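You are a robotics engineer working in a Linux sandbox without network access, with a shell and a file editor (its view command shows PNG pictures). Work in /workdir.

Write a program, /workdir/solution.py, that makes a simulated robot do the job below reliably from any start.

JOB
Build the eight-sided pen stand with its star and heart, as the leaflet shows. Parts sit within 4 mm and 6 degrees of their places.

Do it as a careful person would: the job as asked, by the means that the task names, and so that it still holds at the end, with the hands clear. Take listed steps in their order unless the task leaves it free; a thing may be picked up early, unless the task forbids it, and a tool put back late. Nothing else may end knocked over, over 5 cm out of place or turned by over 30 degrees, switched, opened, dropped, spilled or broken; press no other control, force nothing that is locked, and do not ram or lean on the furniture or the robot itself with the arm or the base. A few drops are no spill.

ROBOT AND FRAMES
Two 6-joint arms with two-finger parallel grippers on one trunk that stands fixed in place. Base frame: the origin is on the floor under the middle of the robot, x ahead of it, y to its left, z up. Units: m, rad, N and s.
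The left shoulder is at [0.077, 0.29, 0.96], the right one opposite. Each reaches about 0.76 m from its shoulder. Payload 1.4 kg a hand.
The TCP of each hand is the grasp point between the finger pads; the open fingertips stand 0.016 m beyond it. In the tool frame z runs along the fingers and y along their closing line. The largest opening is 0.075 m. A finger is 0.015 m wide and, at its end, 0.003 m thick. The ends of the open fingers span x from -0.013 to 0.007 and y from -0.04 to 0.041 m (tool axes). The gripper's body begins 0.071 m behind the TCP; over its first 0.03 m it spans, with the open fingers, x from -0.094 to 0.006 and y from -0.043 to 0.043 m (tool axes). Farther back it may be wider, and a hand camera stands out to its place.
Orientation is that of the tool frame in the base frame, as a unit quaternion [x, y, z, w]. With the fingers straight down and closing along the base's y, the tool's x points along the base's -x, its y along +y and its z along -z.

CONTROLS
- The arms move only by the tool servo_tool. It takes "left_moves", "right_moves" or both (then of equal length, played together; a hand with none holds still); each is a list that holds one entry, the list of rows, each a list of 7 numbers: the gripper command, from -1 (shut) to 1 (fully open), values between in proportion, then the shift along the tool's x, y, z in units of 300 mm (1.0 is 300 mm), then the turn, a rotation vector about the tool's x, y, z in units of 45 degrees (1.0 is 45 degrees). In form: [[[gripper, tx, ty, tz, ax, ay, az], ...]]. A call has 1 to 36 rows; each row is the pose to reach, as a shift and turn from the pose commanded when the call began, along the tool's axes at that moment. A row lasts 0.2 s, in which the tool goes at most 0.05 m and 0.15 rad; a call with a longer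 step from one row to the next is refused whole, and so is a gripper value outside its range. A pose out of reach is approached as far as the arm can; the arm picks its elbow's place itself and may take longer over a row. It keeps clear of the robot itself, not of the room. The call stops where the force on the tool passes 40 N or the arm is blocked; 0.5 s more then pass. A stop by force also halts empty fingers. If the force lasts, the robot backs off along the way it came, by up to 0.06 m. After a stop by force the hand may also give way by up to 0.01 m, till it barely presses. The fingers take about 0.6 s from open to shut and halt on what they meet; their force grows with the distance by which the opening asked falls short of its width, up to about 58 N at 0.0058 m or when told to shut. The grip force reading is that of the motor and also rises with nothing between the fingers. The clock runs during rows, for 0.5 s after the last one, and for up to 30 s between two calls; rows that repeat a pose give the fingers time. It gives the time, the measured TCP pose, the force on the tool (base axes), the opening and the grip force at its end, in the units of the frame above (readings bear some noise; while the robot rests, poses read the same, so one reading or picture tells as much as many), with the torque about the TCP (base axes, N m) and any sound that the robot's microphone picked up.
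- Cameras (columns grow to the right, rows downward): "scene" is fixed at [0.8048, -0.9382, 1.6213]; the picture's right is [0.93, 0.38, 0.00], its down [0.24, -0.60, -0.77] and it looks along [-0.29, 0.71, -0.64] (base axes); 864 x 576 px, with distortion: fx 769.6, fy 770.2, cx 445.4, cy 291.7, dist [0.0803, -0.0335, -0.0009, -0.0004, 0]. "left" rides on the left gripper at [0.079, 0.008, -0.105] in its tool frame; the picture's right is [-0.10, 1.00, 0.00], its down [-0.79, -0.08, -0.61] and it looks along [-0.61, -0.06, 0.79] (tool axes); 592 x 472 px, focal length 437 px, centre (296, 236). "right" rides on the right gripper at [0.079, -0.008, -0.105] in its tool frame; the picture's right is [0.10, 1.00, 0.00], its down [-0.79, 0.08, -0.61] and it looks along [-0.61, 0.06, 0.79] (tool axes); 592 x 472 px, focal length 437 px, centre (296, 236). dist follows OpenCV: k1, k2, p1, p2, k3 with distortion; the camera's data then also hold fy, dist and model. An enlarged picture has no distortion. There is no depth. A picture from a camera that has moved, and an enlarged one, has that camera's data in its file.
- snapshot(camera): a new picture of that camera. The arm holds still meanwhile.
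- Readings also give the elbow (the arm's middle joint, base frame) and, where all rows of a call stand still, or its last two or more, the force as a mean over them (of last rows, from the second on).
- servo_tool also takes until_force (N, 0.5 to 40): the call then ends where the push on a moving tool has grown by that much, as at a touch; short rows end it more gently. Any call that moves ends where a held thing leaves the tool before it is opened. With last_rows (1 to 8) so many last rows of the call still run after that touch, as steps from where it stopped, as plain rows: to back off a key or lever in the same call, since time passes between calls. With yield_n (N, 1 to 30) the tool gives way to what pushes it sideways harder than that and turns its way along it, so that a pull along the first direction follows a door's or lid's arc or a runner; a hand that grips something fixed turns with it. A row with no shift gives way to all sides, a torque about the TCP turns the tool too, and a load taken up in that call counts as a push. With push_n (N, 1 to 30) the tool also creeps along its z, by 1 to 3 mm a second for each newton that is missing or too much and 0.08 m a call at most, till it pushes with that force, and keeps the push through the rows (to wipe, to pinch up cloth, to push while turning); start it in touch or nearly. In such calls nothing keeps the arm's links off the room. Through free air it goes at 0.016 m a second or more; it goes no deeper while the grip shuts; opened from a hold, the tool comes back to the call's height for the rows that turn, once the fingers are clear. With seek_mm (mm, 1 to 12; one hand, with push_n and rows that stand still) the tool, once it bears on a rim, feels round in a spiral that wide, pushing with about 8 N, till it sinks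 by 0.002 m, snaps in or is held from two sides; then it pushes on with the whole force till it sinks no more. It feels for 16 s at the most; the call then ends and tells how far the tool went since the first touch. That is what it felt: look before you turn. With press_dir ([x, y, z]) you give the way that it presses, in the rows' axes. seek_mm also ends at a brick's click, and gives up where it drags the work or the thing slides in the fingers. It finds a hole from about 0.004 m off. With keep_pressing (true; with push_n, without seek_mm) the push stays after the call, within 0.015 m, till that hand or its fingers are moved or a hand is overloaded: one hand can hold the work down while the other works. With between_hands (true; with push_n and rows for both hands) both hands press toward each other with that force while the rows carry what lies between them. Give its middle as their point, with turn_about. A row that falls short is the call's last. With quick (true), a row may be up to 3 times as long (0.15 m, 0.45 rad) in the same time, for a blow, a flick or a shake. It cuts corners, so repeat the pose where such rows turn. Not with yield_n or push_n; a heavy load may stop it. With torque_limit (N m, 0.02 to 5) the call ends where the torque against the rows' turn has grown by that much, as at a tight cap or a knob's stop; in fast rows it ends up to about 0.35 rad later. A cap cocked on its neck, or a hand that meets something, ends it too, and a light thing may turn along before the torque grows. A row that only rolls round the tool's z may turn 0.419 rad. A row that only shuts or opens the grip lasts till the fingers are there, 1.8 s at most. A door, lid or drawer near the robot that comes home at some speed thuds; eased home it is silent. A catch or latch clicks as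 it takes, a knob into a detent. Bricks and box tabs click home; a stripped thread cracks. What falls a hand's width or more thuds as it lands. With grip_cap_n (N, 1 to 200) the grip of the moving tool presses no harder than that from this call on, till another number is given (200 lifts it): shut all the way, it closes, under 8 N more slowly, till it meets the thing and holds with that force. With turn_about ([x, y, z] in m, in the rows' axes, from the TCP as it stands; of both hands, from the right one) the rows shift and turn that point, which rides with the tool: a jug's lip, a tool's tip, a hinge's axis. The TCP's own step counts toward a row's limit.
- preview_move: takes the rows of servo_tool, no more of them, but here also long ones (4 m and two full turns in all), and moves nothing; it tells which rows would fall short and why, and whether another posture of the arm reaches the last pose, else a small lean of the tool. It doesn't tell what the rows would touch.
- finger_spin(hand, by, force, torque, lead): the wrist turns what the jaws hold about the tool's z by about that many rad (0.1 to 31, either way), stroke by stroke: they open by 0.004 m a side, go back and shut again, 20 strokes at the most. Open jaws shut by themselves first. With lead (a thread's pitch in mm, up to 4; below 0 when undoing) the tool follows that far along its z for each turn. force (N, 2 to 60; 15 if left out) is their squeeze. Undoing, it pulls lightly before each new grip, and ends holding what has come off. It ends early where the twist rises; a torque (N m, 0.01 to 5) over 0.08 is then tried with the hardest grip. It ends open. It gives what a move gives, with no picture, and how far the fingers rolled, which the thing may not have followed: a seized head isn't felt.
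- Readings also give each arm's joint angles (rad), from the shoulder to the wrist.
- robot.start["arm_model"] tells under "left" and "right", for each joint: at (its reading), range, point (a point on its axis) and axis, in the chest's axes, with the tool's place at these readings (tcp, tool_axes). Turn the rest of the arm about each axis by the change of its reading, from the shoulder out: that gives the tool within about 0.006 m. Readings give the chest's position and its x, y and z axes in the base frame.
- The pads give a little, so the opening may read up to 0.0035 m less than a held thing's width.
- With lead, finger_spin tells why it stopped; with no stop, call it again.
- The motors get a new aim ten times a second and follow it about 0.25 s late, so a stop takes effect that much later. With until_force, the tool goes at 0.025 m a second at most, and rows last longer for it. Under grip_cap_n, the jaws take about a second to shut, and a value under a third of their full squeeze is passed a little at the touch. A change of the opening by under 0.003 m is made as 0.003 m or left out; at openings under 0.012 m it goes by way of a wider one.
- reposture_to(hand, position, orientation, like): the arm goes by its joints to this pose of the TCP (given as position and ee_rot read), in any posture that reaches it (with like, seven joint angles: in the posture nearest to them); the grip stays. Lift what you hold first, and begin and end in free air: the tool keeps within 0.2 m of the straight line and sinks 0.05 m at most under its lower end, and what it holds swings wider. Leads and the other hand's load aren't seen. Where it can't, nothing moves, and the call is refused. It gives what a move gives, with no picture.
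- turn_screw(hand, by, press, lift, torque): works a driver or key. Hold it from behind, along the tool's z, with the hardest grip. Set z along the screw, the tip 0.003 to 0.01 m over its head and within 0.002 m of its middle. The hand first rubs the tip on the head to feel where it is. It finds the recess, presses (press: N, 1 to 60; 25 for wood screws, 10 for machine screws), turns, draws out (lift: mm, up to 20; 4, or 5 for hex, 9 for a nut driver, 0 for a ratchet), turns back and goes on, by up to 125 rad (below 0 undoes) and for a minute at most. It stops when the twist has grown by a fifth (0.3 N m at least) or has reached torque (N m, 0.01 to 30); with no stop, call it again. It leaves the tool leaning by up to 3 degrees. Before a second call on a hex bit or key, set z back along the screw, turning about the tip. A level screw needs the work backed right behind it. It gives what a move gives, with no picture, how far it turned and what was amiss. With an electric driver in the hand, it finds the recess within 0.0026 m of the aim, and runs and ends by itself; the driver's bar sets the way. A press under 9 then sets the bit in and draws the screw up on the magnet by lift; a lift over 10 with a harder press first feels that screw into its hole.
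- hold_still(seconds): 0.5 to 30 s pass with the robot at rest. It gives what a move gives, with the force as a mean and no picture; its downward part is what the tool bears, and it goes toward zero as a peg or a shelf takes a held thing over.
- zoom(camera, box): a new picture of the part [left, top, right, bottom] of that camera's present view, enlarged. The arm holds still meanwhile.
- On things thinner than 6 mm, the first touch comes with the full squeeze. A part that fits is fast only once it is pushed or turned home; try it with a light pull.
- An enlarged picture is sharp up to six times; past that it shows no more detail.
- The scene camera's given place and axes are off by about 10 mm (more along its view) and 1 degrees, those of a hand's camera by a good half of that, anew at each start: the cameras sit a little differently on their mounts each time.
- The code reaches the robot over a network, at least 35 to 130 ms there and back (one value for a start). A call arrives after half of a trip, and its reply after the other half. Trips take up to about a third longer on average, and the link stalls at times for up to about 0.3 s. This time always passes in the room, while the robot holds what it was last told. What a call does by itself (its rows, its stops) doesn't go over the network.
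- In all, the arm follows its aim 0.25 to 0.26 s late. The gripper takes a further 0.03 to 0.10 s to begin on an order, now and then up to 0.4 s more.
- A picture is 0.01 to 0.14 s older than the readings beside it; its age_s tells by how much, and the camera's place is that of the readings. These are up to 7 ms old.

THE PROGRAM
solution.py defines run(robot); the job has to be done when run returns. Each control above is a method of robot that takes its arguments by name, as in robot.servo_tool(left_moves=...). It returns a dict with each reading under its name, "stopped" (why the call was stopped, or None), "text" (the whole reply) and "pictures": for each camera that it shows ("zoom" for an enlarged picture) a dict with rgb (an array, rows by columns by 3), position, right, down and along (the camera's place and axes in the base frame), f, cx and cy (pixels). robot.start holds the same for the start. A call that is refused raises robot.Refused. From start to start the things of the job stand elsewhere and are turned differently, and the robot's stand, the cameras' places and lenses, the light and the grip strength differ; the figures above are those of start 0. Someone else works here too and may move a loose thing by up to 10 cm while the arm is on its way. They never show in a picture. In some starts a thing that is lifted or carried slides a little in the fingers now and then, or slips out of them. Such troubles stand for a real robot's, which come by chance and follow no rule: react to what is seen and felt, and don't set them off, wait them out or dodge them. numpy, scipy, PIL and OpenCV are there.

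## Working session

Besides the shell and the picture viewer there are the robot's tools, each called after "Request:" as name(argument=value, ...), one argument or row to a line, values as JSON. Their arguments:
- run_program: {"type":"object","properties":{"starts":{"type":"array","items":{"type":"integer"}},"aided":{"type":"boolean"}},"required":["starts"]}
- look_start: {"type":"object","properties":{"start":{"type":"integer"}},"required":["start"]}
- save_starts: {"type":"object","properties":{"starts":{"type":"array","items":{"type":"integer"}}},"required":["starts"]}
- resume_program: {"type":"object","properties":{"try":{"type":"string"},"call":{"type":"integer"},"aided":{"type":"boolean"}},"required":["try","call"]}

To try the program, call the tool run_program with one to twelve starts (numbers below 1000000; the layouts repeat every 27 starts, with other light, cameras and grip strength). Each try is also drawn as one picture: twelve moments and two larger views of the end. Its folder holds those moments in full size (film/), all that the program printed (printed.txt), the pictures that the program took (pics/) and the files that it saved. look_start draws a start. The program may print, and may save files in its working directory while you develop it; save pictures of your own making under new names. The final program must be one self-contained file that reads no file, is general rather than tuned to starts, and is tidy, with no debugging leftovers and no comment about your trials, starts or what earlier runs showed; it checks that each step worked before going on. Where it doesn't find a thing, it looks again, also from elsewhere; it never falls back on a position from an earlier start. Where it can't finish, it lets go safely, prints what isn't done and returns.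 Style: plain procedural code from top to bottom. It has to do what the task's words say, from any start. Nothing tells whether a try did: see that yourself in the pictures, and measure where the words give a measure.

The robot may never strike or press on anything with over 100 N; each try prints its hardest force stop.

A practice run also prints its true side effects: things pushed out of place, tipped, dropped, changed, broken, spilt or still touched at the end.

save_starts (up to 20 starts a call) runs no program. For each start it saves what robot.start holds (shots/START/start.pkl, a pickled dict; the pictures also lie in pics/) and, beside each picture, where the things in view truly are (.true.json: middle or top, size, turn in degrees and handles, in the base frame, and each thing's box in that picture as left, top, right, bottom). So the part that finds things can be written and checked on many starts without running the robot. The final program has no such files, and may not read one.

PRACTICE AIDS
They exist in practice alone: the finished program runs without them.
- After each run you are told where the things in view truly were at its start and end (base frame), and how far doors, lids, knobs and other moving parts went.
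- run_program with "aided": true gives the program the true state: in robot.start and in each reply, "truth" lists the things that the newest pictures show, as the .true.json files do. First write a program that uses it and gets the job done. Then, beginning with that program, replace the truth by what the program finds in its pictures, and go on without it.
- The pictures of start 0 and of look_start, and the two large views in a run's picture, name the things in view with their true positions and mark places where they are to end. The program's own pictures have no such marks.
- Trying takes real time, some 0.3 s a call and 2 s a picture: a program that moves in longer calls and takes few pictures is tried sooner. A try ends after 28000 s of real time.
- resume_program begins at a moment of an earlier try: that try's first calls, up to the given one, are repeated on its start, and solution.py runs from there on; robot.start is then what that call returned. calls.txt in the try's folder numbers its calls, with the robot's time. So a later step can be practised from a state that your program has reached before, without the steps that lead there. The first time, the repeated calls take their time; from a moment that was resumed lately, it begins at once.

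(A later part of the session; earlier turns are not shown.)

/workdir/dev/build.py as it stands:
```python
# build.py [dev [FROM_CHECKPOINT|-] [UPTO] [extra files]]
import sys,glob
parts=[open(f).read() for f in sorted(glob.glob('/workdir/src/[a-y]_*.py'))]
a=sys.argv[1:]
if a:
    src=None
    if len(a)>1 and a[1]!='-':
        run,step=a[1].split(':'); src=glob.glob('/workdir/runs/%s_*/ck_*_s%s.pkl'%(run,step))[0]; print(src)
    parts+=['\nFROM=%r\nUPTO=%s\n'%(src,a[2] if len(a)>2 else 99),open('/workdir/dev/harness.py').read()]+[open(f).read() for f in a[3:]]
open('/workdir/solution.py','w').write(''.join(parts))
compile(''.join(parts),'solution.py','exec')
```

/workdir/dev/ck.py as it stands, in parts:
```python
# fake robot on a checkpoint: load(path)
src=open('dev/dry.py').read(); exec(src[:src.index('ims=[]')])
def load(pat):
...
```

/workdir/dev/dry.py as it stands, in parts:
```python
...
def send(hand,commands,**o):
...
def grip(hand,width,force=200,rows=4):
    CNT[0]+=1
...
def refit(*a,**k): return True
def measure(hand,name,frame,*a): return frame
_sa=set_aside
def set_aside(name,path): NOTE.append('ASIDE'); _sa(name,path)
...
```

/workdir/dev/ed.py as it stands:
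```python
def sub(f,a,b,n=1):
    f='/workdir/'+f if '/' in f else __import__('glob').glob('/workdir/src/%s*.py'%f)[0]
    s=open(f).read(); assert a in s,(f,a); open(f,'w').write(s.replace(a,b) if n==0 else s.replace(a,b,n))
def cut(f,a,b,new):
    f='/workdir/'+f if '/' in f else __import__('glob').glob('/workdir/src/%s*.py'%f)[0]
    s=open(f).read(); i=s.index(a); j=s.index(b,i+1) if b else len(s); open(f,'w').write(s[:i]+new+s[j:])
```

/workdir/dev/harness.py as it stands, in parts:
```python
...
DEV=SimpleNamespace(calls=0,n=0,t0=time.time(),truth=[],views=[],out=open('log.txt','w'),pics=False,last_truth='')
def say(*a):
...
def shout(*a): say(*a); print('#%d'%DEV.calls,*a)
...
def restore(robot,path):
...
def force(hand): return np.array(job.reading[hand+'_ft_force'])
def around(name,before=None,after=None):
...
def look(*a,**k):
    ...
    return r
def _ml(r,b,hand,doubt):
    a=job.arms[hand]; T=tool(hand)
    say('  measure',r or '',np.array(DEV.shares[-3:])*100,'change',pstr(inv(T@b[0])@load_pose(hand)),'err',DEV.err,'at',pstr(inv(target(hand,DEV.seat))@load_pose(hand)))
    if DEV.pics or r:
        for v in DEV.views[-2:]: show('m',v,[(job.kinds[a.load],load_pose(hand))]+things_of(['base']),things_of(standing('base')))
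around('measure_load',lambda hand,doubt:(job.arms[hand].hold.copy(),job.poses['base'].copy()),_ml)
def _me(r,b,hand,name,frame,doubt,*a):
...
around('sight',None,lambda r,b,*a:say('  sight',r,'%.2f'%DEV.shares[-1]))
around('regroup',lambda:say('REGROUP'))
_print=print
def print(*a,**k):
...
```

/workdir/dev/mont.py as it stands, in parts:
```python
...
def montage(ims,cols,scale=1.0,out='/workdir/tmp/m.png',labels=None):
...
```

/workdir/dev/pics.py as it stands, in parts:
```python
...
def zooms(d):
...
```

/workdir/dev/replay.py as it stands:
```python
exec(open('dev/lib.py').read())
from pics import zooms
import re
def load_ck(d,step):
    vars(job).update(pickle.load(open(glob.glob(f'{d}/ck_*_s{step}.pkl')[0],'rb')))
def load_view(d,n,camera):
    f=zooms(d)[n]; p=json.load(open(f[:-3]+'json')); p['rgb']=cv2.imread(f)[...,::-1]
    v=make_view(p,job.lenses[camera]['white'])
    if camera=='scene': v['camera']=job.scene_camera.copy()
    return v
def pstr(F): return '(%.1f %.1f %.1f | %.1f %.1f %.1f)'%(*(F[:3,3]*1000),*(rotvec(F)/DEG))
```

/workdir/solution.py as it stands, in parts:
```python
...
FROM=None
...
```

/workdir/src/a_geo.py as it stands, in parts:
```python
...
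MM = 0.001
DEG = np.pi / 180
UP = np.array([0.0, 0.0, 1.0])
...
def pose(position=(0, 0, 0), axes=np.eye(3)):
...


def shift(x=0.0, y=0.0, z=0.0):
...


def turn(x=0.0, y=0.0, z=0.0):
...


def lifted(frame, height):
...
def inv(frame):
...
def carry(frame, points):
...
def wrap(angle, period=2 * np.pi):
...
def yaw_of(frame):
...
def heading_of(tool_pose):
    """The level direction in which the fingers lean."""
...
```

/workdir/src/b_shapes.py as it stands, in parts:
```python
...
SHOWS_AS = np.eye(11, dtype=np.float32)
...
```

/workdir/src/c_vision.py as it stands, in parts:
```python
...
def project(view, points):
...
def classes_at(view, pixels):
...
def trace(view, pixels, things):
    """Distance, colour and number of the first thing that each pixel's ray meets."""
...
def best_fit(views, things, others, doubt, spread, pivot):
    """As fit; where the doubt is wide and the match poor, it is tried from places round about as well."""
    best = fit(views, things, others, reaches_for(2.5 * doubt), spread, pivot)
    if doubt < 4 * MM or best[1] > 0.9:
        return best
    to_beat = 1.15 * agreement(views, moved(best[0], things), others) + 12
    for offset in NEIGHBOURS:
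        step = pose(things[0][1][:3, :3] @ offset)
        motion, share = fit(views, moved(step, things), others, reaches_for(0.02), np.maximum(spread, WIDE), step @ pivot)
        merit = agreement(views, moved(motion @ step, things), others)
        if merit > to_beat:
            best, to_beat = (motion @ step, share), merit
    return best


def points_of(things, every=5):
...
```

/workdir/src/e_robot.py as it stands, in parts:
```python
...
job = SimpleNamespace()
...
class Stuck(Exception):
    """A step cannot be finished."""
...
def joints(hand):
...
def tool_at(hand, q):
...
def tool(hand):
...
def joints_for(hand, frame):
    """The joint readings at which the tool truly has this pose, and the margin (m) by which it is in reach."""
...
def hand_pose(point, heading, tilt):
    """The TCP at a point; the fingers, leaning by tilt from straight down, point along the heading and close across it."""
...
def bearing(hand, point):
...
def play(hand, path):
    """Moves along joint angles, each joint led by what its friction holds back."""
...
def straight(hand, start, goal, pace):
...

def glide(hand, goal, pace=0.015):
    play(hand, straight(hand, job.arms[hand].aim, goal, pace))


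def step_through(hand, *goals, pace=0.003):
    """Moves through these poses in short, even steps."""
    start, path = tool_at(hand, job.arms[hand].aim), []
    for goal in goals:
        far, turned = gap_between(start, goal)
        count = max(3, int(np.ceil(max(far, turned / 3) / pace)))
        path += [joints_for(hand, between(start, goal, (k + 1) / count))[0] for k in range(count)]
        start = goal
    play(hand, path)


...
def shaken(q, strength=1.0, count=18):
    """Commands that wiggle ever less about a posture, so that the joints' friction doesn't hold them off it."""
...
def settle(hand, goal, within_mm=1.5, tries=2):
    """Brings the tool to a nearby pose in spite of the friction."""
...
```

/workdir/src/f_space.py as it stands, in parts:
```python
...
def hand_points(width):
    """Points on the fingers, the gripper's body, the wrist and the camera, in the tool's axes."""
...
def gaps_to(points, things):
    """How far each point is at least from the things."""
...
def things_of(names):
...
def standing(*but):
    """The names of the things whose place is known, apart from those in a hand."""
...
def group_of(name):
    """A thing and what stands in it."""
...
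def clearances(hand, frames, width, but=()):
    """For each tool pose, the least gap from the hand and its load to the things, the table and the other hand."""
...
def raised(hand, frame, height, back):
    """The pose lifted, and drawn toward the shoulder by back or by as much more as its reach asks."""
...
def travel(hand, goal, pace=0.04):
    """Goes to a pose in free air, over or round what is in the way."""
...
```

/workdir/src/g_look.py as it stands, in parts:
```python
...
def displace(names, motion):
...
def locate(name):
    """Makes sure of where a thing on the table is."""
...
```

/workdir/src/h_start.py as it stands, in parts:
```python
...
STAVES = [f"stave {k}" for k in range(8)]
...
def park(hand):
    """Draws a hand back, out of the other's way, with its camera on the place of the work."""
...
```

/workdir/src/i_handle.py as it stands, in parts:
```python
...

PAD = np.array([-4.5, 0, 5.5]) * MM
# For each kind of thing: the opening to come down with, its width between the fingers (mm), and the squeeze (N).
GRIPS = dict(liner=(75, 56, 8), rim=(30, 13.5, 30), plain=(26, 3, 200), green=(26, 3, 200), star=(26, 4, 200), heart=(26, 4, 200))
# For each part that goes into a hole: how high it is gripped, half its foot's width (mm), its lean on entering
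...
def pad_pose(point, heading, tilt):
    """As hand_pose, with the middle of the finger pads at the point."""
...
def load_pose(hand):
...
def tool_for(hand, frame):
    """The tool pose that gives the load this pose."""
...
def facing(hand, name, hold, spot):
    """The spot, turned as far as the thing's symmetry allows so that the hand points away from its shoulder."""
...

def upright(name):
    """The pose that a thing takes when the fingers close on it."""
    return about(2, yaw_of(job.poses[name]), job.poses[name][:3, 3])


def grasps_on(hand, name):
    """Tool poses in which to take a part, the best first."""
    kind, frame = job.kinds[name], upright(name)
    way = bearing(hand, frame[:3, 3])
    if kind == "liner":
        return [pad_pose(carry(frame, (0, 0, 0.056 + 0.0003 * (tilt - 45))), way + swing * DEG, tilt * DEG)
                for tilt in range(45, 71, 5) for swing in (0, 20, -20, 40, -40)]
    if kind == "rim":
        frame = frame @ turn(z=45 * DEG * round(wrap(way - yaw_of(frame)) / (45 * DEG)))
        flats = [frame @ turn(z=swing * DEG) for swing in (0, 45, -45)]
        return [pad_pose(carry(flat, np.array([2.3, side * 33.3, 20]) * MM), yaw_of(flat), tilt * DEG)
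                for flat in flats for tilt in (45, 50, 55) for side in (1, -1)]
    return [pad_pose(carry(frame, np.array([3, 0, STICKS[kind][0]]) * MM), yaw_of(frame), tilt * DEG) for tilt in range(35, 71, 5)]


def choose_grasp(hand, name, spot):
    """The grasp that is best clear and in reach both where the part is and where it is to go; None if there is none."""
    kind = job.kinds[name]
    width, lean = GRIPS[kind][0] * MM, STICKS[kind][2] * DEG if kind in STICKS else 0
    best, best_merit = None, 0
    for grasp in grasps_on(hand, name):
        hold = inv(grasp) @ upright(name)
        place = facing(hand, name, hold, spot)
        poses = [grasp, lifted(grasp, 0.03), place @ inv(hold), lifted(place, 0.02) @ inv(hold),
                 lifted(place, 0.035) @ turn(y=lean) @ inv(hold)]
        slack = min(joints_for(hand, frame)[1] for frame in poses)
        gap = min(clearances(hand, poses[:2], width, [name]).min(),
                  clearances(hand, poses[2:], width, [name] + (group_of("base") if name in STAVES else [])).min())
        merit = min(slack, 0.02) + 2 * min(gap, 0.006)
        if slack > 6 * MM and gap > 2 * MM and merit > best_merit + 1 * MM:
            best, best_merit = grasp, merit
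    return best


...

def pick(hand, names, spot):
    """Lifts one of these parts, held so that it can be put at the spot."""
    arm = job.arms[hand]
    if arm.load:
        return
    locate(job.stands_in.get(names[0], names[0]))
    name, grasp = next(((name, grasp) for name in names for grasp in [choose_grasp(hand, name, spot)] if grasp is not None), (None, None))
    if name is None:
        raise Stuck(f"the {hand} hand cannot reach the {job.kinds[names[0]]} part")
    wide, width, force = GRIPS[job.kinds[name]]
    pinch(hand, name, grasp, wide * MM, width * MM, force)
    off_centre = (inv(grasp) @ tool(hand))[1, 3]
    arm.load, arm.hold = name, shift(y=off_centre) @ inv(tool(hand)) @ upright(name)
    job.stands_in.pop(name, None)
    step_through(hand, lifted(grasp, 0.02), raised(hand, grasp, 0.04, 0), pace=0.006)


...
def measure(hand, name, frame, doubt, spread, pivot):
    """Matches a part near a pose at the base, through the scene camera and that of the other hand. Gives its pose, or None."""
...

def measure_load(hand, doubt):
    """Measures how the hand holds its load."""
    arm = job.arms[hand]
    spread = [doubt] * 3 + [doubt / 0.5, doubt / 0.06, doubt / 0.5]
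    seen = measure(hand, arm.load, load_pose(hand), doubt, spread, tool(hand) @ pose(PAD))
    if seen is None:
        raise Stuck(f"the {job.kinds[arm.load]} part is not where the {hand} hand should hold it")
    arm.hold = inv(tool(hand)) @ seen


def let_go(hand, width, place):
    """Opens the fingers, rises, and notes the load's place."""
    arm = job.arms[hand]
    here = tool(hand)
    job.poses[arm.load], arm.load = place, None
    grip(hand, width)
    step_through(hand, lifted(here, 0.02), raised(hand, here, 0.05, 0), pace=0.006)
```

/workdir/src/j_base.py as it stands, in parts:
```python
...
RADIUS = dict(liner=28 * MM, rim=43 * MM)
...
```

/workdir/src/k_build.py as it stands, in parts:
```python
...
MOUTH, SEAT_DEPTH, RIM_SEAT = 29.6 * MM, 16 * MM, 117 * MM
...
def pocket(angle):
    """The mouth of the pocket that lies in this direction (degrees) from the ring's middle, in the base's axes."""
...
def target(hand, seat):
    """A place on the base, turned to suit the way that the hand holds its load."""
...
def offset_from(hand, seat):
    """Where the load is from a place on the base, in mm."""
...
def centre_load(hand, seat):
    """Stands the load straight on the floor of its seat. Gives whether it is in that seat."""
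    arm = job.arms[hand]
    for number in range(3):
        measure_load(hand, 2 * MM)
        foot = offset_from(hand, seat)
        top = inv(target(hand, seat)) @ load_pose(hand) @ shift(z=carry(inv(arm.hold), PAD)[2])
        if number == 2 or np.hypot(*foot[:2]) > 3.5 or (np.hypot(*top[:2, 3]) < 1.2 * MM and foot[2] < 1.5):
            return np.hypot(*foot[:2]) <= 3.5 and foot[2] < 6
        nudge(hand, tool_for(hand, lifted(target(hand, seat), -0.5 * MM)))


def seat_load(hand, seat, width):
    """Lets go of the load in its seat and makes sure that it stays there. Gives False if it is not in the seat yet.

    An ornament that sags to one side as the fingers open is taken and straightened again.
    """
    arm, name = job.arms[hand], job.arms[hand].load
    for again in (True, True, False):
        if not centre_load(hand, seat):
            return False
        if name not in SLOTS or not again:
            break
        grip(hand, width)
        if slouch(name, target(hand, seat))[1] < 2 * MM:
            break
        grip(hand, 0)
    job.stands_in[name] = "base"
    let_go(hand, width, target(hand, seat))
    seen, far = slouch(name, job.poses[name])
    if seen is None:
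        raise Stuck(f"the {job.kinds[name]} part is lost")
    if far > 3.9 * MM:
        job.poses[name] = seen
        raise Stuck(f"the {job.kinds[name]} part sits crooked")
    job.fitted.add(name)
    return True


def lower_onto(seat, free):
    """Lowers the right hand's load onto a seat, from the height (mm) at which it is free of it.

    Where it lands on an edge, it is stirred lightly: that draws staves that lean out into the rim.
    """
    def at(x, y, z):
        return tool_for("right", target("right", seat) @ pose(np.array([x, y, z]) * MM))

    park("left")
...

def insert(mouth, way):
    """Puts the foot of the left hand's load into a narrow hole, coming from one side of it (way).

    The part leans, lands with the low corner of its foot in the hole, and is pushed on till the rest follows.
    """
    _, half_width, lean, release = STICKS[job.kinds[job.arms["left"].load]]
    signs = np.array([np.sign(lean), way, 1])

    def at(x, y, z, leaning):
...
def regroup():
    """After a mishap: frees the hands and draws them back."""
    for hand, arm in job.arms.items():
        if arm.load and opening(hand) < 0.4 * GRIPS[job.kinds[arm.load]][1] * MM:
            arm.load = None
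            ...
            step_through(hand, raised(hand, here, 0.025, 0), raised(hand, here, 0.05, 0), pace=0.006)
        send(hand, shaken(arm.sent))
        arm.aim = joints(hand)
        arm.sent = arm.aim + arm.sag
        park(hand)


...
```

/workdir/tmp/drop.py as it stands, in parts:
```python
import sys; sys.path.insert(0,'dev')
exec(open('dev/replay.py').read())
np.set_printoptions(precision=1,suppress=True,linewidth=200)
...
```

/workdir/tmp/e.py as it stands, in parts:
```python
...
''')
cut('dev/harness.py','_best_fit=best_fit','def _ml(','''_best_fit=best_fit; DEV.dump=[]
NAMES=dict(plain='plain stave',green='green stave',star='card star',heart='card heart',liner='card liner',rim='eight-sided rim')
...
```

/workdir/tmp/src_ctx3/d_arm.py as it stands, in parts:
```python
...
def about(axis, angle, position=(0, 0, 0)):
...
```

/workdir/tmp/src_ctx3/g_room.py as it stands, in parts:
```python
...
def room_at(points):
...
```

```bash
cd /workdir && python3 - <<'E'
import sys; sys.path.insert(0,'dev')
from ed import *
cut('e_','def glide(','def step_through','')
cut('i_','def measure_load','def let_go','''def measure_load(hand, doubt, needed=True):
    """Measures how the hand holds its load. Gives whether the load was to be seen."""
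    arm = job.arms[hand]
    spread = [doubt] * 3 + [doubt / 0.5, doubt / 0.06, doubt / 0.5]
    seen = measure(hand, arm.load, load_pose(hand), doubt, spread, tool(hand) @ pose(PAD))
    if seen is not None:
        arm.hold = inv(tool(hand)) @ seen
    elif needed:
        raise Stuck(f"the {job.kinds[arm.load]} part is not where the {hand} hand should hold it")
    return seen is not None


''')
sub('k_','''        measure_load(hand, 2 * MM)
        foot = offset_from(hand, seat)
''','''        hidden = not measure_load(hand, 2 * MM, needed=False)
        foot = offset_from(hand, seat)
''')
sub('k_','if number == 2 or np.hypot','if hidden or number == 2 or np.hypot')
sub('k_','''        grip(hand, 0)
    job.stands_in''','''        grip(hand, 0)
        measure_load(hand, 8 * MM)
    job.stands_in''')
sub('k_','''        send(hand, shaken(arm.sent))
        arm.aim = joints(hand)
        arm.sent = arm.aim + arm.sag
''','')
cut('k_','def lower_onto','def insert','''def wobble():
    """Poses of the rim, from the level of the staves' tops, that draw in the staves that lean out.

    Its low side goes round, coming down outside each stave and rising again farther in.
    """
    for angle in np.arange(0, 570, 15) * DEG:
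        low = max(angle - 90 * DEG, 0)
        yield shift(6 * MM * np.cos(angle), 6 * MM * np.sin(angle)) @ turn(-7 * DEG * np.sin(low), 7 * DEG * np.cos(low))


def stave_outside(rim):
    """Whether one of the staves looks more like standing outside the rim than inside it."""
    views = stand_views(["scene", "left"], points_of([("rim", rim)]), 2 * MM, things_of(standing("base")) + [("rim", rim)])
    top = np.array([(x, 0, z) for x in range(-6, 7, 2) for z in range(100, 111, 2)]) * MM
    inside = [(("plain", "green")[k % 2], job.poses["base"] @ lifted(pocket(45 * k), -SEAT_DEPTH)) for k in range(8)]
    for kind, frame in inside:
        leaning, votes = frame @ turn(x=5 * DEG), 0
        others = [("rim", rim)] + things_of(["liner"]) + [stave for stave in inside if stave[1] is not frame]
        for view in views:
            pixels = project(view, np.r_[carry(frame, top), carry(leaning, top)])
            against, towards = (SHOWS_AS[trace(view, pixels, [(kind, guess)] + others)[1], classes_at(view, pixels)] for guess in (frame, leaning))
            votes += (towards - against).sum()
        if votes > 12:
            return True
    return False


def lower_onto(seat, free):
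    """Lowers the right hand's load onto a seat, from the height (mm) at which it is free of it."""
    name = job.arms["right"].load

    def at(height, sway=np.eye(4)):
        return tool_for("right", lifted(target("right", seat), height * MM) @ sway)

    park("left")
    travel("right", raised("right", at(free), 0.03, 0))
    measure_load("right", 8 * MM)
    for _ in range(6):
        settle("right", at(free + 9))
        measure_load("right", 3 * MM)
        if np.hypot(*offset_from("right", seat)[:2]) > 2.5:
            continue
        if name == "rim":
            sways = list(wobble())
            play("right", straight("right", job.arms["right"].aim, at(free + 9, sways[0]), 0.006)
                 + [joints_for("right", at(free + rise, sway))[0] for rise, sway in [(6, sways[0]), (3, sways[0]), (1, sways[0])] + [(-0.5, sway) for sway in sways]])
        step_through("right", at(free - 5), pace=0.002)
        if offset_from("right", seat)[2] < free - 2:
            step_through("right", at(-2), pace=0.002)
            measure_load("right", 3 * MM)
            down = offset_from("right", seat)[2] < 3 and not (name == "rim" and stave_outside(load_pose("right")))
            if down and seat_load("right", seat, GRIPS[name][0] * MM):
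                return
        step_through("right", lifted(tool("right"), 0.012))
    raise Stuck(f"the {name} does not go down on its seat")


''')
sub('dev/harness.py',"def _ml(r,b,hand,doubt):","def _ml(r,b,hand,doubt,**k):\n    r={True:'',False:'HIDDEN'}.get(r,r)")
sub('dev/harness.py',"lambda hand,doubt:(job","lambda hand,doubt,**k:(job")
sub('dev/harness.py',"around('regroup'","around('stave_outside',None,lambda r,b,*a:say('  outside',r))\naround('regroup'")
E
cat > tmp/o.py <<'E'
import sys; sys.path.insert(0,'dev')
exec(open('dev/replay.py').read())
import inspect
src=open('src/k_build.py').read(); src=src[src.index('def stave_outside'):src.index('def lower_onto')].replace("if votes > 12:\n            return True","print('%5.0f'%votes,end='')"); exec(src)
for d in sorted(glob.glob('runs/025_*')):
    try: D=[e for e in pickle.load(open(d+'/dump.pkl','rb')) if e['step']==11]
    except Exception: continue
    if not D: continue
    load_ck(d,11)
    for e in D:
        rim=e['result'][0]@e['args'][0][0][1]; B=[F for k,F in e['args'][1] if k=='base'][0]
        if (inv(B)@rim)[2,3]>0.120: continue
        displace(group_of('base'),B@inv(job.poses['base']))
        views=[dict(load_view(d,n,c),camera=C) for n,c,C in e['views']]
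        stand_views=lambda *a:views
        print(d,e['n'],end=' '); stave_outside(rim); print()
E
python3 tmp/o.py
```

```text
runs/025_start30 399     0  -61  -57  -71  -25  -28  -47  -35
runs/025_start30 401     0  -60  -56  -71  -25  -29  -47  -34
runs/025_start30 404     0  -60  -54  -71  -25  -28  -47  -34
runs/025_start30 407     0  -61  -57  -69  -22  -36  -48  -35
runs/025_start30 411   -19  -59  -76  -69  -35  -35  -63  -76
runs/025_start39 456     0  -65   46  -41  -25  -44  -56  -47
runs/025_start39 458    -0  -66   45  -41  -25  -43  -57  -56
runs/025_start39 461    -1  -64   51  -48  -19  -43  -59  -48
runs/025_start39 464    -0  -65   52  -48  -25  -43  -62  -76
runs/025_start39 468     0  -60   56  -55  -19  -42   -1  -13
runs/025_start40 424    -8  -39  -55  -59  -26  -31  -55  -24
runs/025_start40 426    -8  -39  -54  -59  -25  -32  -58  -24
runs/025_start40 430    -7  -42  -55  -61  -28  -32  -70  -64
runs/025_start41 419     0  -44  -43  -57  -79  -27  -45  -27
runs/025_start41 421     0  -38  -43  -57  -80  -29  -45  -27
runs/025_start41 424     0  -42  -46  -52  -74  -20  -40  -21
runs/025_start41 428    -0  -45  -49  -57  -81  -18  -48  -63
runs/025_start42 512    -1  -44  -47  -58  -73  -11  -32  -18
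runs/025_start42 514    -1  -43  -47  -57  -73  -11  -33  -18
runs/025_start42 518    -4  -39  -54  -57  -76  -10  -33  -65
runs/025_start6 484     0  -65  -61  -67  -22  -42  -57  -35
runs/025_start6 486     0  -65  -61  -67  -22  -43  -56  -35
runs/025_start6 489     0  -61  -60  -77  -16  -40  -55  -33
runs/025_start6 493     1  -67  -65  -75  -16  -44  -68  -77
```

```bash
cd /workdir && python3 - <<'E'
import sys; sys.path.insert(0,'dev')
from ed import *
cut('i_','def pick(','    wide, width, force = GRIPS','''def draw_in_rim():
    """Draws the rim nearer, with the shut fingertips pressed on its near wall."""
    frame, strokes = job.poses["rim"], []
    way = bearing("right", frame[:3, 3])
    for heading in way + np.array([0, 15, -15, 30, -30]) * DEG:
        touch = hand_pose(carry(about(2, heading, frame[:3, 3]), (-0.031, 0, 0.0176)), heading, 59 * DEG) @ pose(-TIP)
        for pull in way + np.array([0, 25, -25, 50, -50]) * DEG:
            steps = [pose(-length * turn(z=pull)[:3, 0]) for length in (0, 0.025, 0.05, 0.075)]
            room = min(min(room_at(middle), gaps_to(middle[None] + 6 * MM * UP, things_of(standing("rim")))[0]) - RADIUS["rim"]
                       for step in steps[1:] for middle in [carry(step, frame[:3, 3])])
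            gap = clearances("right", [lifted(step @ touch, 5 * MM) for step in steps], 0, ["rim"]).min()
            strokes.append((min(room, gap, joints_for("right", touch)[1], 0.008) + 0.003 * np.cos(pull - way), touch, steps[-1] @ touch))
    merit, touch, end = max(strokes, key=lambda stroke: stroke[0])
    if merit < 0.005:
        raise Stuck("the right hand cannot reach the rim")
    grip("right", 0.003)
    travel("right", raised("right", touch, 0.04, 0))
    settle("right", lifted(touch, 0.015))
    step_through("right", lifted(touch, -0.007), lifted(end, -0.007), lifted(end, 0.03), pace=0.004)
    park("right")


def pick(hand, names, spot):
    """Lifts one of these parts, held so that it can be put at the spot."""
    arm = job.arms[hand]
    if arm.load:
        return
    for last in (False, False, True):
        locate(job.stands_in.get(names[0], names[0]))
        name, grasp = next(((name, grasp) for name in names for grasp in [choose_grasp(hand, name, spot)] if grasp is not None), (None, None))
        if name:
            break
        if last or names != ["rim"] or "rim" in job.stands_in:
            raise Stuck(f"the {hand} hand cannot reach the {job.kinds[names[0]]} part")
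        draw_in_rim()
''')
sub('i_','PAD = np.array([-4.5, 0, 5.5]) * MM','PAD, TIP = np.array([-4.5, 0, 5.5]) * MM, np.array([5.5, 0, 15.5]) * MM')
E
python3 dev/build.py dev 025_start36:11 12 2>&1 | tail -1; ls runs/025_start36/ck_*s11*; sed -i 's/src=glob.glob(.\/workdir\/runs\/%s_\*\/ck/src=glob.glob("\/workdir\/runs\/%s*\/ck/; s/_s%s.pkl.%(run/_s%s.pkl"%(run/' dev/build.py; python3 dev/build.py dev 025_start36:11 12
```

```text
IndexError: list index out of range
runs/025_start36/ck_445_s11.pkl
/workdir/runs/025_start36/ck_445_s11.pkl
```

Request:
resume_program(
  try="025_start36",
  call=445,
  aided=true,
)

```text
start 36: the program ran to its end; ended at 962 s after 73 calls; force stops 0; side effects: none; picture: runs/026_start36/film.png
truly, at the start (base frame, m): pen stand base middle [0.637, 0.027, 0.76], turned 40.0 degrees; card liner middle [0.511, -0.076, 0.776], turned 21.0 degrees; eight-sided rim middle [0.734, -0.084, 0.749], turned 47.0 degrees; card star middle [0.525, 0.209, 0.814], turned -37.0 degrees; card heart middle [0.571, 0.172, 0.784], turned -37.0 degrees; plain stave middle [0.414, 0.056, 0.803], turned -37.0 degrees; green stave middle [0.441, 0.093, 0.803], turned -37.0 degrees; plain stave middle [0.484, 0.061, 0.803], turned -37.0 degrees; green stave middle [0.457, 0.024, 0.803], turned -37.0 degrees; plain stave middle [0.512, 0.097, 0.803], turned -37.0 degrees; green stave middle [0.469, 0.13, 0.803], turned -37.0 degrees; plain stave middle [0.496, 0.167, 0.803], turned -37.0 degrees; green stave middle [0.54, 0.134, 0.803], turned -37.0 degrees; stave holder middle [0.489, 0.111, 0.75], turned -37.0 degrees
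truly, at the end (base frame, m): pen stand base middle [0.578, -0.019, 0.76], turned 16.0 degrees; card liner middle [0.603, -0.011, 0.806], turned -17.0 degrees; eight-sided rim middle [0.734, -0.084, 0.749], turned 47.0 degrees; card star middle [0.525, 0.211, 0.814], turned -37.0 degrees; card heart middle [0.571, 0.172, 0.784], turned -37.0 degrees; plain stave middle [0.611, -0.043, 0.811], turned -164.0 degrees; green stave middle [0.618, 0.015, 0.811], turned -29.0 degrees; plain stave middle [0.635, -0.003, 0.811], turned -74.0 degrees; green stave middle [0.63, -0.028, 0.811], turned -119.0 degrees; plain stave middle [0.57, -0.021, 0.811], turned -74.0 degrees; green stave middle [0.588, -0.039, 0.811], turned -29.0 degrees; plain stave middle [0.593, 0.02, 0.811], turned -164.0 degrees; green stave middle [0.573, 0.004, 0.811], turned -119.0 degrees; stave holder middle [0.488, 0.112, 0.75], turned -37.0 degrees
#464 Trouble: the right hand cannot reach the rim part
#481 Trouble: the right hand cannot reach the rim part
#499 Trouble: the right hand cannot reach the rim part
#517 Trouble: the right hand cannot reach the rim part
#517 GAVE UP the rim is on
#518 FINAL 9 parts; off: ['plst r33 a-1 z14 t3', 'plst r34 a180 z14 t3', 'grst r34 a136 z14 t3']
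#518 end 774s
```

```bash
cd /workdir && head -12 runs/026_start36/log.txt | cut -c1-150; python3 - <<'E'
import sys; sys.path.insert(0,'dev')
exec(open('dev/replay.py').read())
np.set_printoptions(precision=1,suppress=True)
load_ck('runs/025_start36',11); L=pickle.load(open('runs/026_start36/log.pkl','rb'))
for e in L[:7]: print(e['n'],e['by'][-3:],len(e['path']),(carry(tool_at('right',e['q']),TIP)-job.poses['rim'][:3,3])*1000,(carry(tool_at('right',e['aim']),TIP)-job.poses['rim'][:3,3])*1000,e['F'])
E
```

```text
#445 ===== 11 the rim is on 628s
#448   refit base True 0.96 (0.0 0.1 -0.0 | 0.0 0.0 0.0)
#449   refit rim True 0.96 (0.0 0.0 -0.0 | -0.0 -0.0 0.0)
#456   refit rim True 0.98 (0.0 -0.0 -0.0 | -0.0 -0.0 -0.0)
#464   refit rim True 0.97 (0.0 0.0 -0.0 | -0.0 -0.0 -0.0)
#464 TROUBLE the right hand cannot reach the rim part
#464 REGROUP
#465   refit base True 0.96 (0.0 -0.0 -0.0 | 0.0 0.0 0.0)
#466   refit rim True 0.98 (0.0 -0.0 -0.0 | -0.0 -0.0 -0.0)
#474   refit rim True 0.98 (-0.0 0.0 -0.0 | -0.0 -0.0 0.0)
#481   refit rim True 0.97 (0.1 0.0 -0.0 | -0.0 -0.0 -0.1)
#481 TROUBLE the right hand cannot reach the rim part
446 ['park', 'travel', 'play'] 17 [-413.4 -157.6  246. ] [-410.9 -156.9  244.7] [ 2.2 -0.9  0.7]
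447 ['fit_rim', 'park', 'grip'] 4 [-415.1 -158.1  245.3] [-410.9 -156.9  244.7] [ 2.1 -1.1  2.1]
450 ['pick', 'draw_in_rim', 'grip'] 4 [-421.3 -274.4  245.4] [-415.3 -276.7  243.6] [-0.6 -0.5 -0.1]
451 ['draw_in_rim', 'travel', 'play'] 22 [-28.4  -8.7  62.4] [-29.7  -8.8  57.6] [-0.7 -0.5  0.6]
452 ['pick', 'draw_in_rim', 'settle'] 23 [-29.6  -8.7  33.7] [-29.7  -8.8  57.6] [-1.  -0.2 -0.9]
453 ['draw_in_rim', 'step_through', 'play'] 35 [-104.9  -30.1   43.7] [-101.7  -30.    47.6] [ 2.8  0.  -1.5]
454 ['park', 'travel', 'play'] 20 [-418.8 -275.3  244.8] [-415.3 -276.7  243.6] [ 3.9 -0.4  0.3]
```

```bash
cd /workdir && cat > tmp/x1.py <<'E'

def run(robot):
    restore(robot,FROM); DEV.step=11; park('left'); locate('rim')
    for short,press in ((0.031,0.007),(0.031,0.016),(0.016,0.016)):
        frame=job.poses['rim']; way=bearing('right',frame[:3,3])
        touch = hand_pose(carry(about(2, way, frame[:3, 3]), (-short, 0, 0.0176)), way, 59 * DEG) @ pose(-TIP)
        def st(tag): shout(tag,(carry(tool('right'),TIP)-frame[:3,3])*1000,force('right'))
        shout('slack',joints_for('right',touch)[1])
        grip('right',0.003); travel('right',raised('right',touch,0.04,0)); settle('right',lifted(touch,0.015))
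        step_through('right',lifted(touch,-press)); st('down'); look('scene',points_of(things_of(['rim'])),0.05)
        for k in (1,2):
            step_through('right',pose(-0.015*k*turn(z=way)[:3,0])@lifted(touch,-press)); st('pull')
        step_through('right',lifted(tool('right'),0.03)); park('right'); locate('rim'); shout('moved',(job.poses['rim']-frame)[:3,3]*1000)
E
python3 dev/build.py dev 025_start36:11 12 tmp/x1.py
```

```text
/workdir/runs/025_start36/ck_445_s11.pkl
```

Request:
resume_program(
  try="025_start36",
  call=445,
)

```text
start 36: the program ran to its end; ended at 808 s after 36 calls; force stops 0; side effects: none; picture: runs/027_start36/film.png
truly, at the start (base frame, m): pen stand base middle [0.637, 0.027, 0.76], turned 40.0 degrees; card liner middle [0.511, -0.076, 0.776], turned 21.0 degrees; eight-sided rim middle [0.734, -0.084, 0.749], turned 47.0 degrees; card star middle [0.525, 0.209, 0.814], turned -37.0 degrees; card heart middle [0.571, 0.172, 0.784], turned -37.0 degrees; plain stave middle [0.414, 0.056, 0.803], turned -37.0 degrees; green stave middle [0.441, 0.093, 0.803], turned -37.0 degrees; plain stave middle [0.484, 0.061, 0.803], turned -37.0 degrees; green stave middle [0.457, 0.024, 0.803], turned -37.0 degrees; plain stave middle [0.512, 0.097, 0.803], turned -37.0 degrees; green stave middle [0.469, 0.13, 0.803], turned -37.0 degrees; plain stave middle [0.496, 0.167, 0.803], turned -37.0 degrees; green stave middle [0.54, 0.134, 0.803], turned -37.0 degrees; stave holder middle [0.489, 0.111, 0.75], turned -37.0 degrees
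truly, at the end (base frame, m): pen stand base middle [0.578, -0.019, 0.76], turned 16.0 degrees; card liner middle [0.603, -0.011, 0.806], turned -17.0 degrees; eight-sided rim middle [0.733, -0.084, 0.749], turned 47.0 degrees; card star middle [0.525, 0.211, 0.814], turned -37.0 degrees; card heart middle [0.571, 0.172, 0.784], turned -37.0 degrees; plain stave middle [0.611, -0.043, 0.811], turned -164.0 degrees; green stave middle [0.618, 0.015, 0.811], turned -29.0 degrees; plain stave middle [0.635, -0.003, 0.811], turned -74.0 degrees; green stave middle [0.63, -0.028, 0.811], turned -119.0 degrees; plain stave middle [0.57, -0.021, 0.811], turned -74.0 degrees; green stave middle [0.588, -0.039, 0.811], turned -29.0 degrees; plain stave middle [0.593, 0.02, 0.811], turned -164.0 degrees; green stave middle [0.573, 0.004, 0.811], turned -119.0 degrees; stave holder middle [0.488, 0.112, 0.75], turned -37.0 degrees
#448 slack 0.044405319647795816
#452 down [-26.2  -6.5  17.9] [-1.7 -1.2  1.7]
#454 pull [-41.7 -12.2  12.7] [ 5.7  1.8 -2.2]
#455 pull [-57.  -16.1  11.7] [ 3.6  1.1 -0.5]
#459 moved [ 0. -0. -0.]
#459 slack 0.04439418269222173
#463 down [-21.4  -7.3  16.5] [-3.4 -0.9  2.7]
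#465 pull [-33.1 -10.3  19.6] [6.2 2.2 0.9]
#466 pull [-47.9 -13.3  18.7] [ 5.   2.4 -1.1]
#470 moved [-0.6 -0.  -0. ]
#470 slack 0.029958984913525888
#474 down [-11.2  -3.7  13. ] [-6.1 -2.   4.3]
#476 pull [-18.8  -4.   20.7] [6.4 1.3 0. ]
#477 pull [-33.4  -8.4  19.9] [4.6 2.1 0.2]
#481 moved [-0.  0. -0.]
```

```bash
cd /workdir && python3 dev/pics.py 027_start36 3 0.6 453 464 475
```

```text
(no output)
```

View /workdir/tmp/m.png

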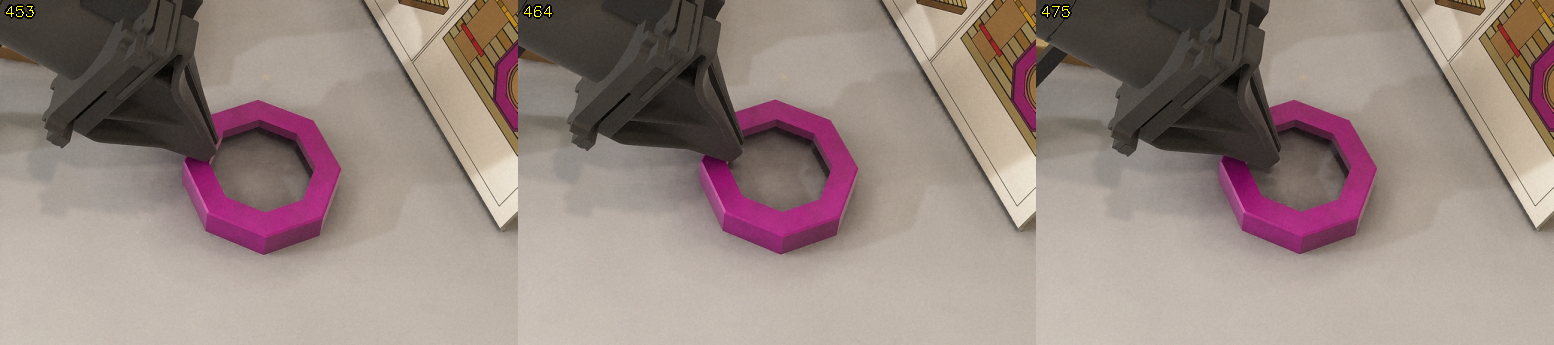

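```bash
cd /workdir && python3 - <<'E'
import sys; sys.path.insert(0,'dev')
exec(open('dev/replay.py').read())
np.set_printoptions(precision=0,suppress=True)
load_ck('runs/025_start36',11); hand='right'
frame=upright('rim'); way=bearing(hand,frame[:3,3])
for rel in (0,10,20,30,40):
  fr=about(2,way+rel*DEG,frame[:3,3]); out=[]
  for tilt,along,skews in ((55,2.3,(0,)),(57,-4,(0,)),(57,-4,(0,20,-20)),(57,-4,(0,20,-20,35,-35))):
    best=max((joints_for(hand,pad_pose(carry(fr@turn(z=s*DEG), np.array([along, side * 33.3, 20]) * MM), yaw_of(fr)+(s+k)*DEG, tilt * DEG))[1]*1000,s+rel,k,side) for s in (0,45,-45,90,-90) for k in skews for side in (1,-1))
    out.append('%.0f (%d %d %d)'%best)
  print(rel,out)
for tilt in (55,57,58,59): print(tilt,(carry(pad_pose(np.array([0,0,.02]),0,tilt*DEG),hand_points(0.03))[:,2]*1000).round(1)[[0,1,2,3,-1,-2,-3,-4,-5,-6,-7,-8,-9,-10,-11,-12]])
E
```

```text
0 ['-10 (0 0 1)', '8 (0 0 -1)', '17 (45 -20 1)', '28 (45 -35 1)']
10 ['-10 (10 0 1)', '11 (10 0 1)', '21 (-35 20 -1)', '27 (-35 35 -1)']
20 ['-10 (20 0 1)', '11 (20 0 1)', '21 (-25 20 -1)', '21 (-25 20 -1)']
30 ['-10 (30 0 1)', '12 (-15 0 -1)', '22 (30 -20 1)', '22 (30 -20 1)']
40 ['-10 (-5 0 -1)', '11 (-5 0 -1)', '20 (40 -20 1)', '28 (40 -35 1)']
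55 [16. 16.  6.  6. 32. 32. 32. 36. 36. 36. 15. 15. 15. 11. 11. 11.]
57 [16. 16.  6.  6. 26. 26. 26. 31. 31. 31. 10. 10. 10.  6.  6.  6.]
58 [16. 16.  6.  6. 24. 24. 24. 28. 28. 28.  8.  8.  8.  3.  3.  3.]
59 [16. 16.  6.  6. 21. 21. 21. 26. 26. 26.  5.  5.  5.  0.  0.  0.]
```

```bash
cd /workdir && python3 - <<'E'
import sys; sys.path.insert(0,'dev')
from ed import *
cut('i_','def draw_in_rim(','    wide, width, force = GRIPS','''def pick(hand, names, spot):
    """Lifts one of these parts, held so that it can be put at the spot."""
    arm = job.arms[hand]
    if arm.load:
        return
    locate(job.stands_in.get(names[0], names[0]))
    name, grasp = next(((name, grasp) for name in names for grasp in [choose_grasp(hand, name, spot)] if grasp is not None), (None, None))
    if name is None:
        raise Stuck(f"the {hand} hand cannot reach the {job.kinds[names[0]]} part")
''')
sub('i_','PAD, TIP = np.array([-4.5, 0, 5.5]) * MM, np.array([5.5, 0, 15.5]) * MM','PAD = np.array([-4.5, 0, 5.5]) * MM')
cut('i_','def upright','def grasps_on','''def upright(name):
    return about(2, yaw_of(job.poses[name]), job.poses[name][:3, 3])


def as_taken(name, grasp):
    """The pose that a thing takes when the fingers close on it: upright, and the rim with a wall flat between them."""
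    pad = pose(carry(grasp, PAD))
    skew = wrap(heading_of(grasp) - yaw_of(job.poses[name]), 45 * DEG) if name == "rim" else 0
    return pad @ turn(z=skew) @ inv(pad) @ upright(name)


def wobble():
    """Poses of the rim, from the level of the staves' tops, that draw in the staves that lean out.

    Its low side goes round, coming down outside each stave and rising again farther in.
    """
    return [shift(6 * MM * np.cos(angle), 6 * MM * np.sin(angle)) @ turn(-7 * DEG * np.sin(low), 7 * DEG * np.cos(low))
            for angle in np.arange(0, 570, 15) * DEG for low in [max(angle - 90 * DEG, 0)]]


''')
cut('k_','def wobble','def stave_outside','')
sub('k_','sways = list(wobble())','sways = wobble()')
sub('i_','''        return [pad_pose(carry(flat, np.array([2.3, side * 33.3, 20]) * MM), yaw_of(flat), tilt * DEG)
                for flat in flats for tilt in (45, 50, 55) for side in (1, -1)]
''','''        ways = [(2.3, 0, tilt) for tilt in (45, 50, 55)] + [(-4, skew, 57) for skew in (0, 20, -20)]
        return [pad_pose(carry(flat, np.array([along, side * 33.3, 20]) * MM), yaw_of(flat) + skew * DEG, tilt * DEG)
                for along, skew, tilt in ways for flat in flats for side in (1, -1)]
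''')
cut('i_','        hold = inv(grasp) @ upright(name)','    return best','''        hold = inv(grasp) @ as_taken(name, grasp)
        place = facing(hand, name, hold, spot)
        stops = [place, lifted(place, 0.02), lifted(place, 0.035) @ turn(y=lean)]
        swayed = [lifted(place, 0.011) @ sway for sway in wobble()[6:30:3] if name == "rim"]
        poses = [grasp, lifted(grasp, 0.03)] + [stop @ inv(hold) for stop in stops]
        slack = min(joints_for(hand, frame)[1] for frame in poses + [stop @ inv(hold) for stop in swayed])
        gap = min(clearances(hand, poses[:2], width, [name]).min(),
                  clearances(hand, poses[2:], width, [name] + (group_of("base") if name in STAVES else [])).min())
        merit = min(slack, 0.012 if name == "rim" else 0.02) + 2 * min(gap, 0.006)
        if slack > 6 * MM and gap > 2 * MM and merit > best_merit + 1 * MM:
            best, best_merit = grasp, merit
''')
sub('i_','inv(tool(hand)) @ upright(name)','inv(tool(hand)) @ as_taken(name, grasp)')
sub('i_','rim=(30, 13.5, 30)','rim=(34, 13.5, 30)')
sub('dev/dry.py',"def measure(hand,name,frame,*a): return frame","def measure(hand,name,frame,*a): return frame\ndef stave_outside(r): return False")
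E
python3 dev/dry.py | sed 's/|.*|\(.*rim\)/ ... \1/' | cut -c1-200; python3 dev/build.py dev 025_start36:11 12
```

```text
0 y40 base:35/61 ... rim:45/-24|star:35/-30|hear:70/-27 | [233, 2049] 7s
1 y10 ASIDE line:45/0 base:35/0 ... rim:45/10|star:35/-26|hear:70/-23 | [244, 2148] 8s
2 y-30 base:35/0 ... rim:45/-6|star:35/-19|hear:70/-17 | [233, 2045] 6s
3 y-0 base:35/0 ... rim:45/5|star:35/-27|hear:70/-24 | [233, 2024] 6s
4 y-30 base:45/45 ... rim:45/-16|star:35/-35|hear:70/-31 | [245, 2161] 6s
5 y-20 ASIDE rim:57/14 base:40/0 ... rim:50/-9|star:40/-22|hear:70/-20 | [245, 2161] 7s
6 y-30 ASIDE line:50/0 base:35/0 ... rim:55/-4|star:35/-27|hear:70/-24 | [244, 2140] 7s
7 y-30 base:35/46 ... rim:45/-11|star:35/-27|hear:70/-24 | [233, 2040] 6s
8 y20 base:35/0 ... rim:45/-20|star:35/-18|hear:70/-16 | [233, 2026] 6s
9 y-30 ASIDE line:45/0 base:50/0 ... rim:57/-13|star:35/-26|hear:70/-23 | [255, 2248] 7s
10 y-30 base:35/0 ... rim:45/-1|star:35/-36|hear:70/-32 | [245, 2143] 7s
11 y-20 ASIDE line:45/0 base:35/-15 ... rim:45/16|star:45/-18|hear:70/-16 | [244, 2138] 7s
12 y10 ASIDE line:45/0 base:40/61 base:35/0 ... rim:45/-19|star:35/-16|hear:70/-14 | [253, 2239] 8s
13 y-10 ASIDE line:45/0 base:35/61 ... rim:45/-25|star:35/-17|hear:70/-14 | [244, 2143] 7s
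14 y-30 base:35/30 ... rim:45/-8|star:35/-18|hear:70/-16 | [233, 2028] 6s
15 y-30 ASIDE rim:45/-1 base:50/-15 ... rim:45/-1|star:35/-24|hear:70/-21 | [245, 2163] 7s
16 y20 ASIDE line:45/0 base:35/0 ... rim:45/7|star:35/-17|hear:70/-15 | [244, 2137] 7s
17 y-10 ASIDE line:45/0 base:35/0 ... rim:45/17|star:35/-20|hear:70/-18 | [244, 2144] 7s
18 y-30 base:40/0 ... rim:45/12|star:40/-16|hear:70/-14 | [233, 2037] 6s
19 y-10 base:35/0 ... rim:45/17|star:35/-19|hear:70/-16 | [233, 2011] 6s
/workdir/runs/025_start36/ck_445_s11.pkl
```

Request:
resume_program(
  try="025_start36",
  call=445,
  aided=true,
)

```text
start 36: the program ran to its end; ended at 787 s after 36 calls; force stops 0; side effects: none; picture: runs/028_start36/film.png
truly, at the start (base frame, m): pen stand base middle [0.637, 0.027, 0.76], turned 40.0 degrees; card liner middle [0.511, -0.076, 0.776], turned 21.0 degrees; eight-sided rim middle [0.734, -0.084, 0.749], turned 47.0 degrees; card star middle [0.525, 0.209, 0.814], turned -37.0 degrees; card heart middle [0.571, 0.172, 0.784], turned -37.0 degrees; plain stave middle [0.414, 0.056, 0.803], turned -37.0 degrees; green stave middle [0.441, 0.093, 0.803], turned -37.0 degrees; plain stave middle [0.484, 0.061, 0.803], turned -37.0 degrees; green stave middle [0.457, 0.024, 0.803], turned -37.0 degrees; plain stave middle [0.512, 0.097, 0.803], turned -37.0 degrees; green stave middle [0.469, 0.13, 0.803], turned -37.0 degrees; plain stave middle [0.496, 0.167, 0.803], turned -37.0 degrees; green stave middle [0.54, 0.134, 0.803], turned -37.0 degrees; stave holder middle [0.489, 0.111, 0.75], turned -37.0 degrees
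truly, at the end (base frame, m): pen stand base middle [0.578, -0.019, 0.76], turned 16.0 degrees; card liner middle [0.603, -0.012, 0.806], turned -18.0 degrees; eight-sided rim middle [0.605, -0.013, 0.866], turned 61.0 degrees; card star middle [0.525, 0.211, 0.814], turned -37.0 degrees; card heart middle [0.571, 0.172, 0.784], turned -37.0 degrees; plain stave middle [0.611, -0.042, 0.811], turned -164.0 degrees; green stave middle [0.618, 0.015, 0.811], turned -29.0 degrees; plain stave middle [0.633, -0.003, 0.811], turned -74.0 degrees; green stave middle [0.63, -0.027, 0.811], turned -119.0 degrees; plain stave middle [0.573, -0.02, 0.811], turned -74.0 degrees; green stave middle [0.588, -0.039, 0.811], turned -29.0 degrees; plain stave middle [0.594, 0.018, 0.811], turned -164.0 degrees; green stave middle [0.576, 0.003, 0.811], turned -119.0 degrees; stave holder middle [0.488, 0.112, 0.75], turned -37.0 degrees
#481 FINAL 10 parts; off: []
#481 end 74s
```

```bash
cd /workdir && uniq runs/028_start36/log.txt | cut -c1-170 | sed -n 3,30p
```

```text
#449   refit rim True 0.97 (0.0 0.0 -0.0 | -0.0 -0.0 0.0)
#453   refit rim True 0.88 (0.0 0.0 -0.0 | -0.0 0.0 -0.0)
#456   pinch rim  tilt 57 off -11 width 0.0121 (-4.1 2.0 -1.1 | 0.0 -0.5 0.1)
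#460   measure  [93.5 92.8 91.2] change (-1.9 -1.2 0.3 | 0.3 -0.2 -0.1) err [ 1.1 -0.9 -1. ] at (-5.8 -2.3 30.7 | 0.0 1.0 -0.3)
#464   measure  [94.1 91.2 86. ] change (-0.7 1.9 0.6 | 0.0 0.1 0.0) err [ 0.2 -0.7 -1.1] at (-1.3 1.6 17.6 | -0.2 0.3 -0.0)
#464     offset [-1.3  1.6 17.6] F [ 0.2 -0.1  0. ]
#467     offset [-0.5  0.1  5.1] F [-4.2 -1.7  0.2]
#470   measure  [94.7 91.4 92.7] change (-0.3 1.0 0.2 | -0.0 -0.2 0.1) err [ 0.9 -0.7 -1. ] at (1.2 0.1 -0.3 | -0.0 -0.4 0.0)
#470     offset [ 1.2  0.1 -0.3] F [1.  0.6 2.1]
#472   outside False
#474   measure  [94.9 91.4 93.7] change (0.0 0.0 -0.0 | -0.0 -0.0 0.0) err [ 0.9 -0.8 -1.1] at (1.2 0.0 -0.4 | -0.0 -0.5 0.0)
#474     offset [ 1.2  0.  -0.4] F [1.  0.6 2.1]
#478   confirm rim [95.7 91.6 94.5] (2.0 -1.5 -0.3 | -0.2 -0.3 -0.1) err [ 0.4  0.2 -1. ]
#480 TRUTH cali r0 a-104 z30 t0, eiri r2 a-46 z117 t0, plst r31 a-91 z14 t0, grst r31 a45 z14 t0, plst r31 a0 z14 t0, grst r31 a-45 z14 t1, plst r31 a179 z14 t1, grst r31
#480 REGROUP
#481 TRUTH cali r0 a-104 z30 t0, eiri r2 a-46 z117 t0, plst r31 a-91 z14 t0, grst r31 a45 z14 t0, plst r31 a0 z14 t0, grst r31 a-45 z14 t1, plst r31 a179 z14 t1, grst r31
#481 FINAL 10 parts; off: []
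#481 end 74s
```

```bash
cd /workdir && python3 - <<'E'
import sys,cv2; sys.path.insert(0,'dev')
from pics import zooms
from mont import montage
import glob
ims=[]
for d in ('025_start19','024_start12','022_start9'):
    Z=zooms('runs/'+d); k=max(c for c in Z if d!='025_start19' or c<=379); im=cv2.imread(Z[k]); ims.append(cv2.resize(im[60:400,150:660],None,fx=1.2,fy=1.2)); print(d,k,im.shape)
montage(ims,3,0.85)
E
```

```text
025_start19 379 (576, 864, 3)
024_start12 215 (576, 864, 3)
022_start9 423 (576, 864, 3)
```

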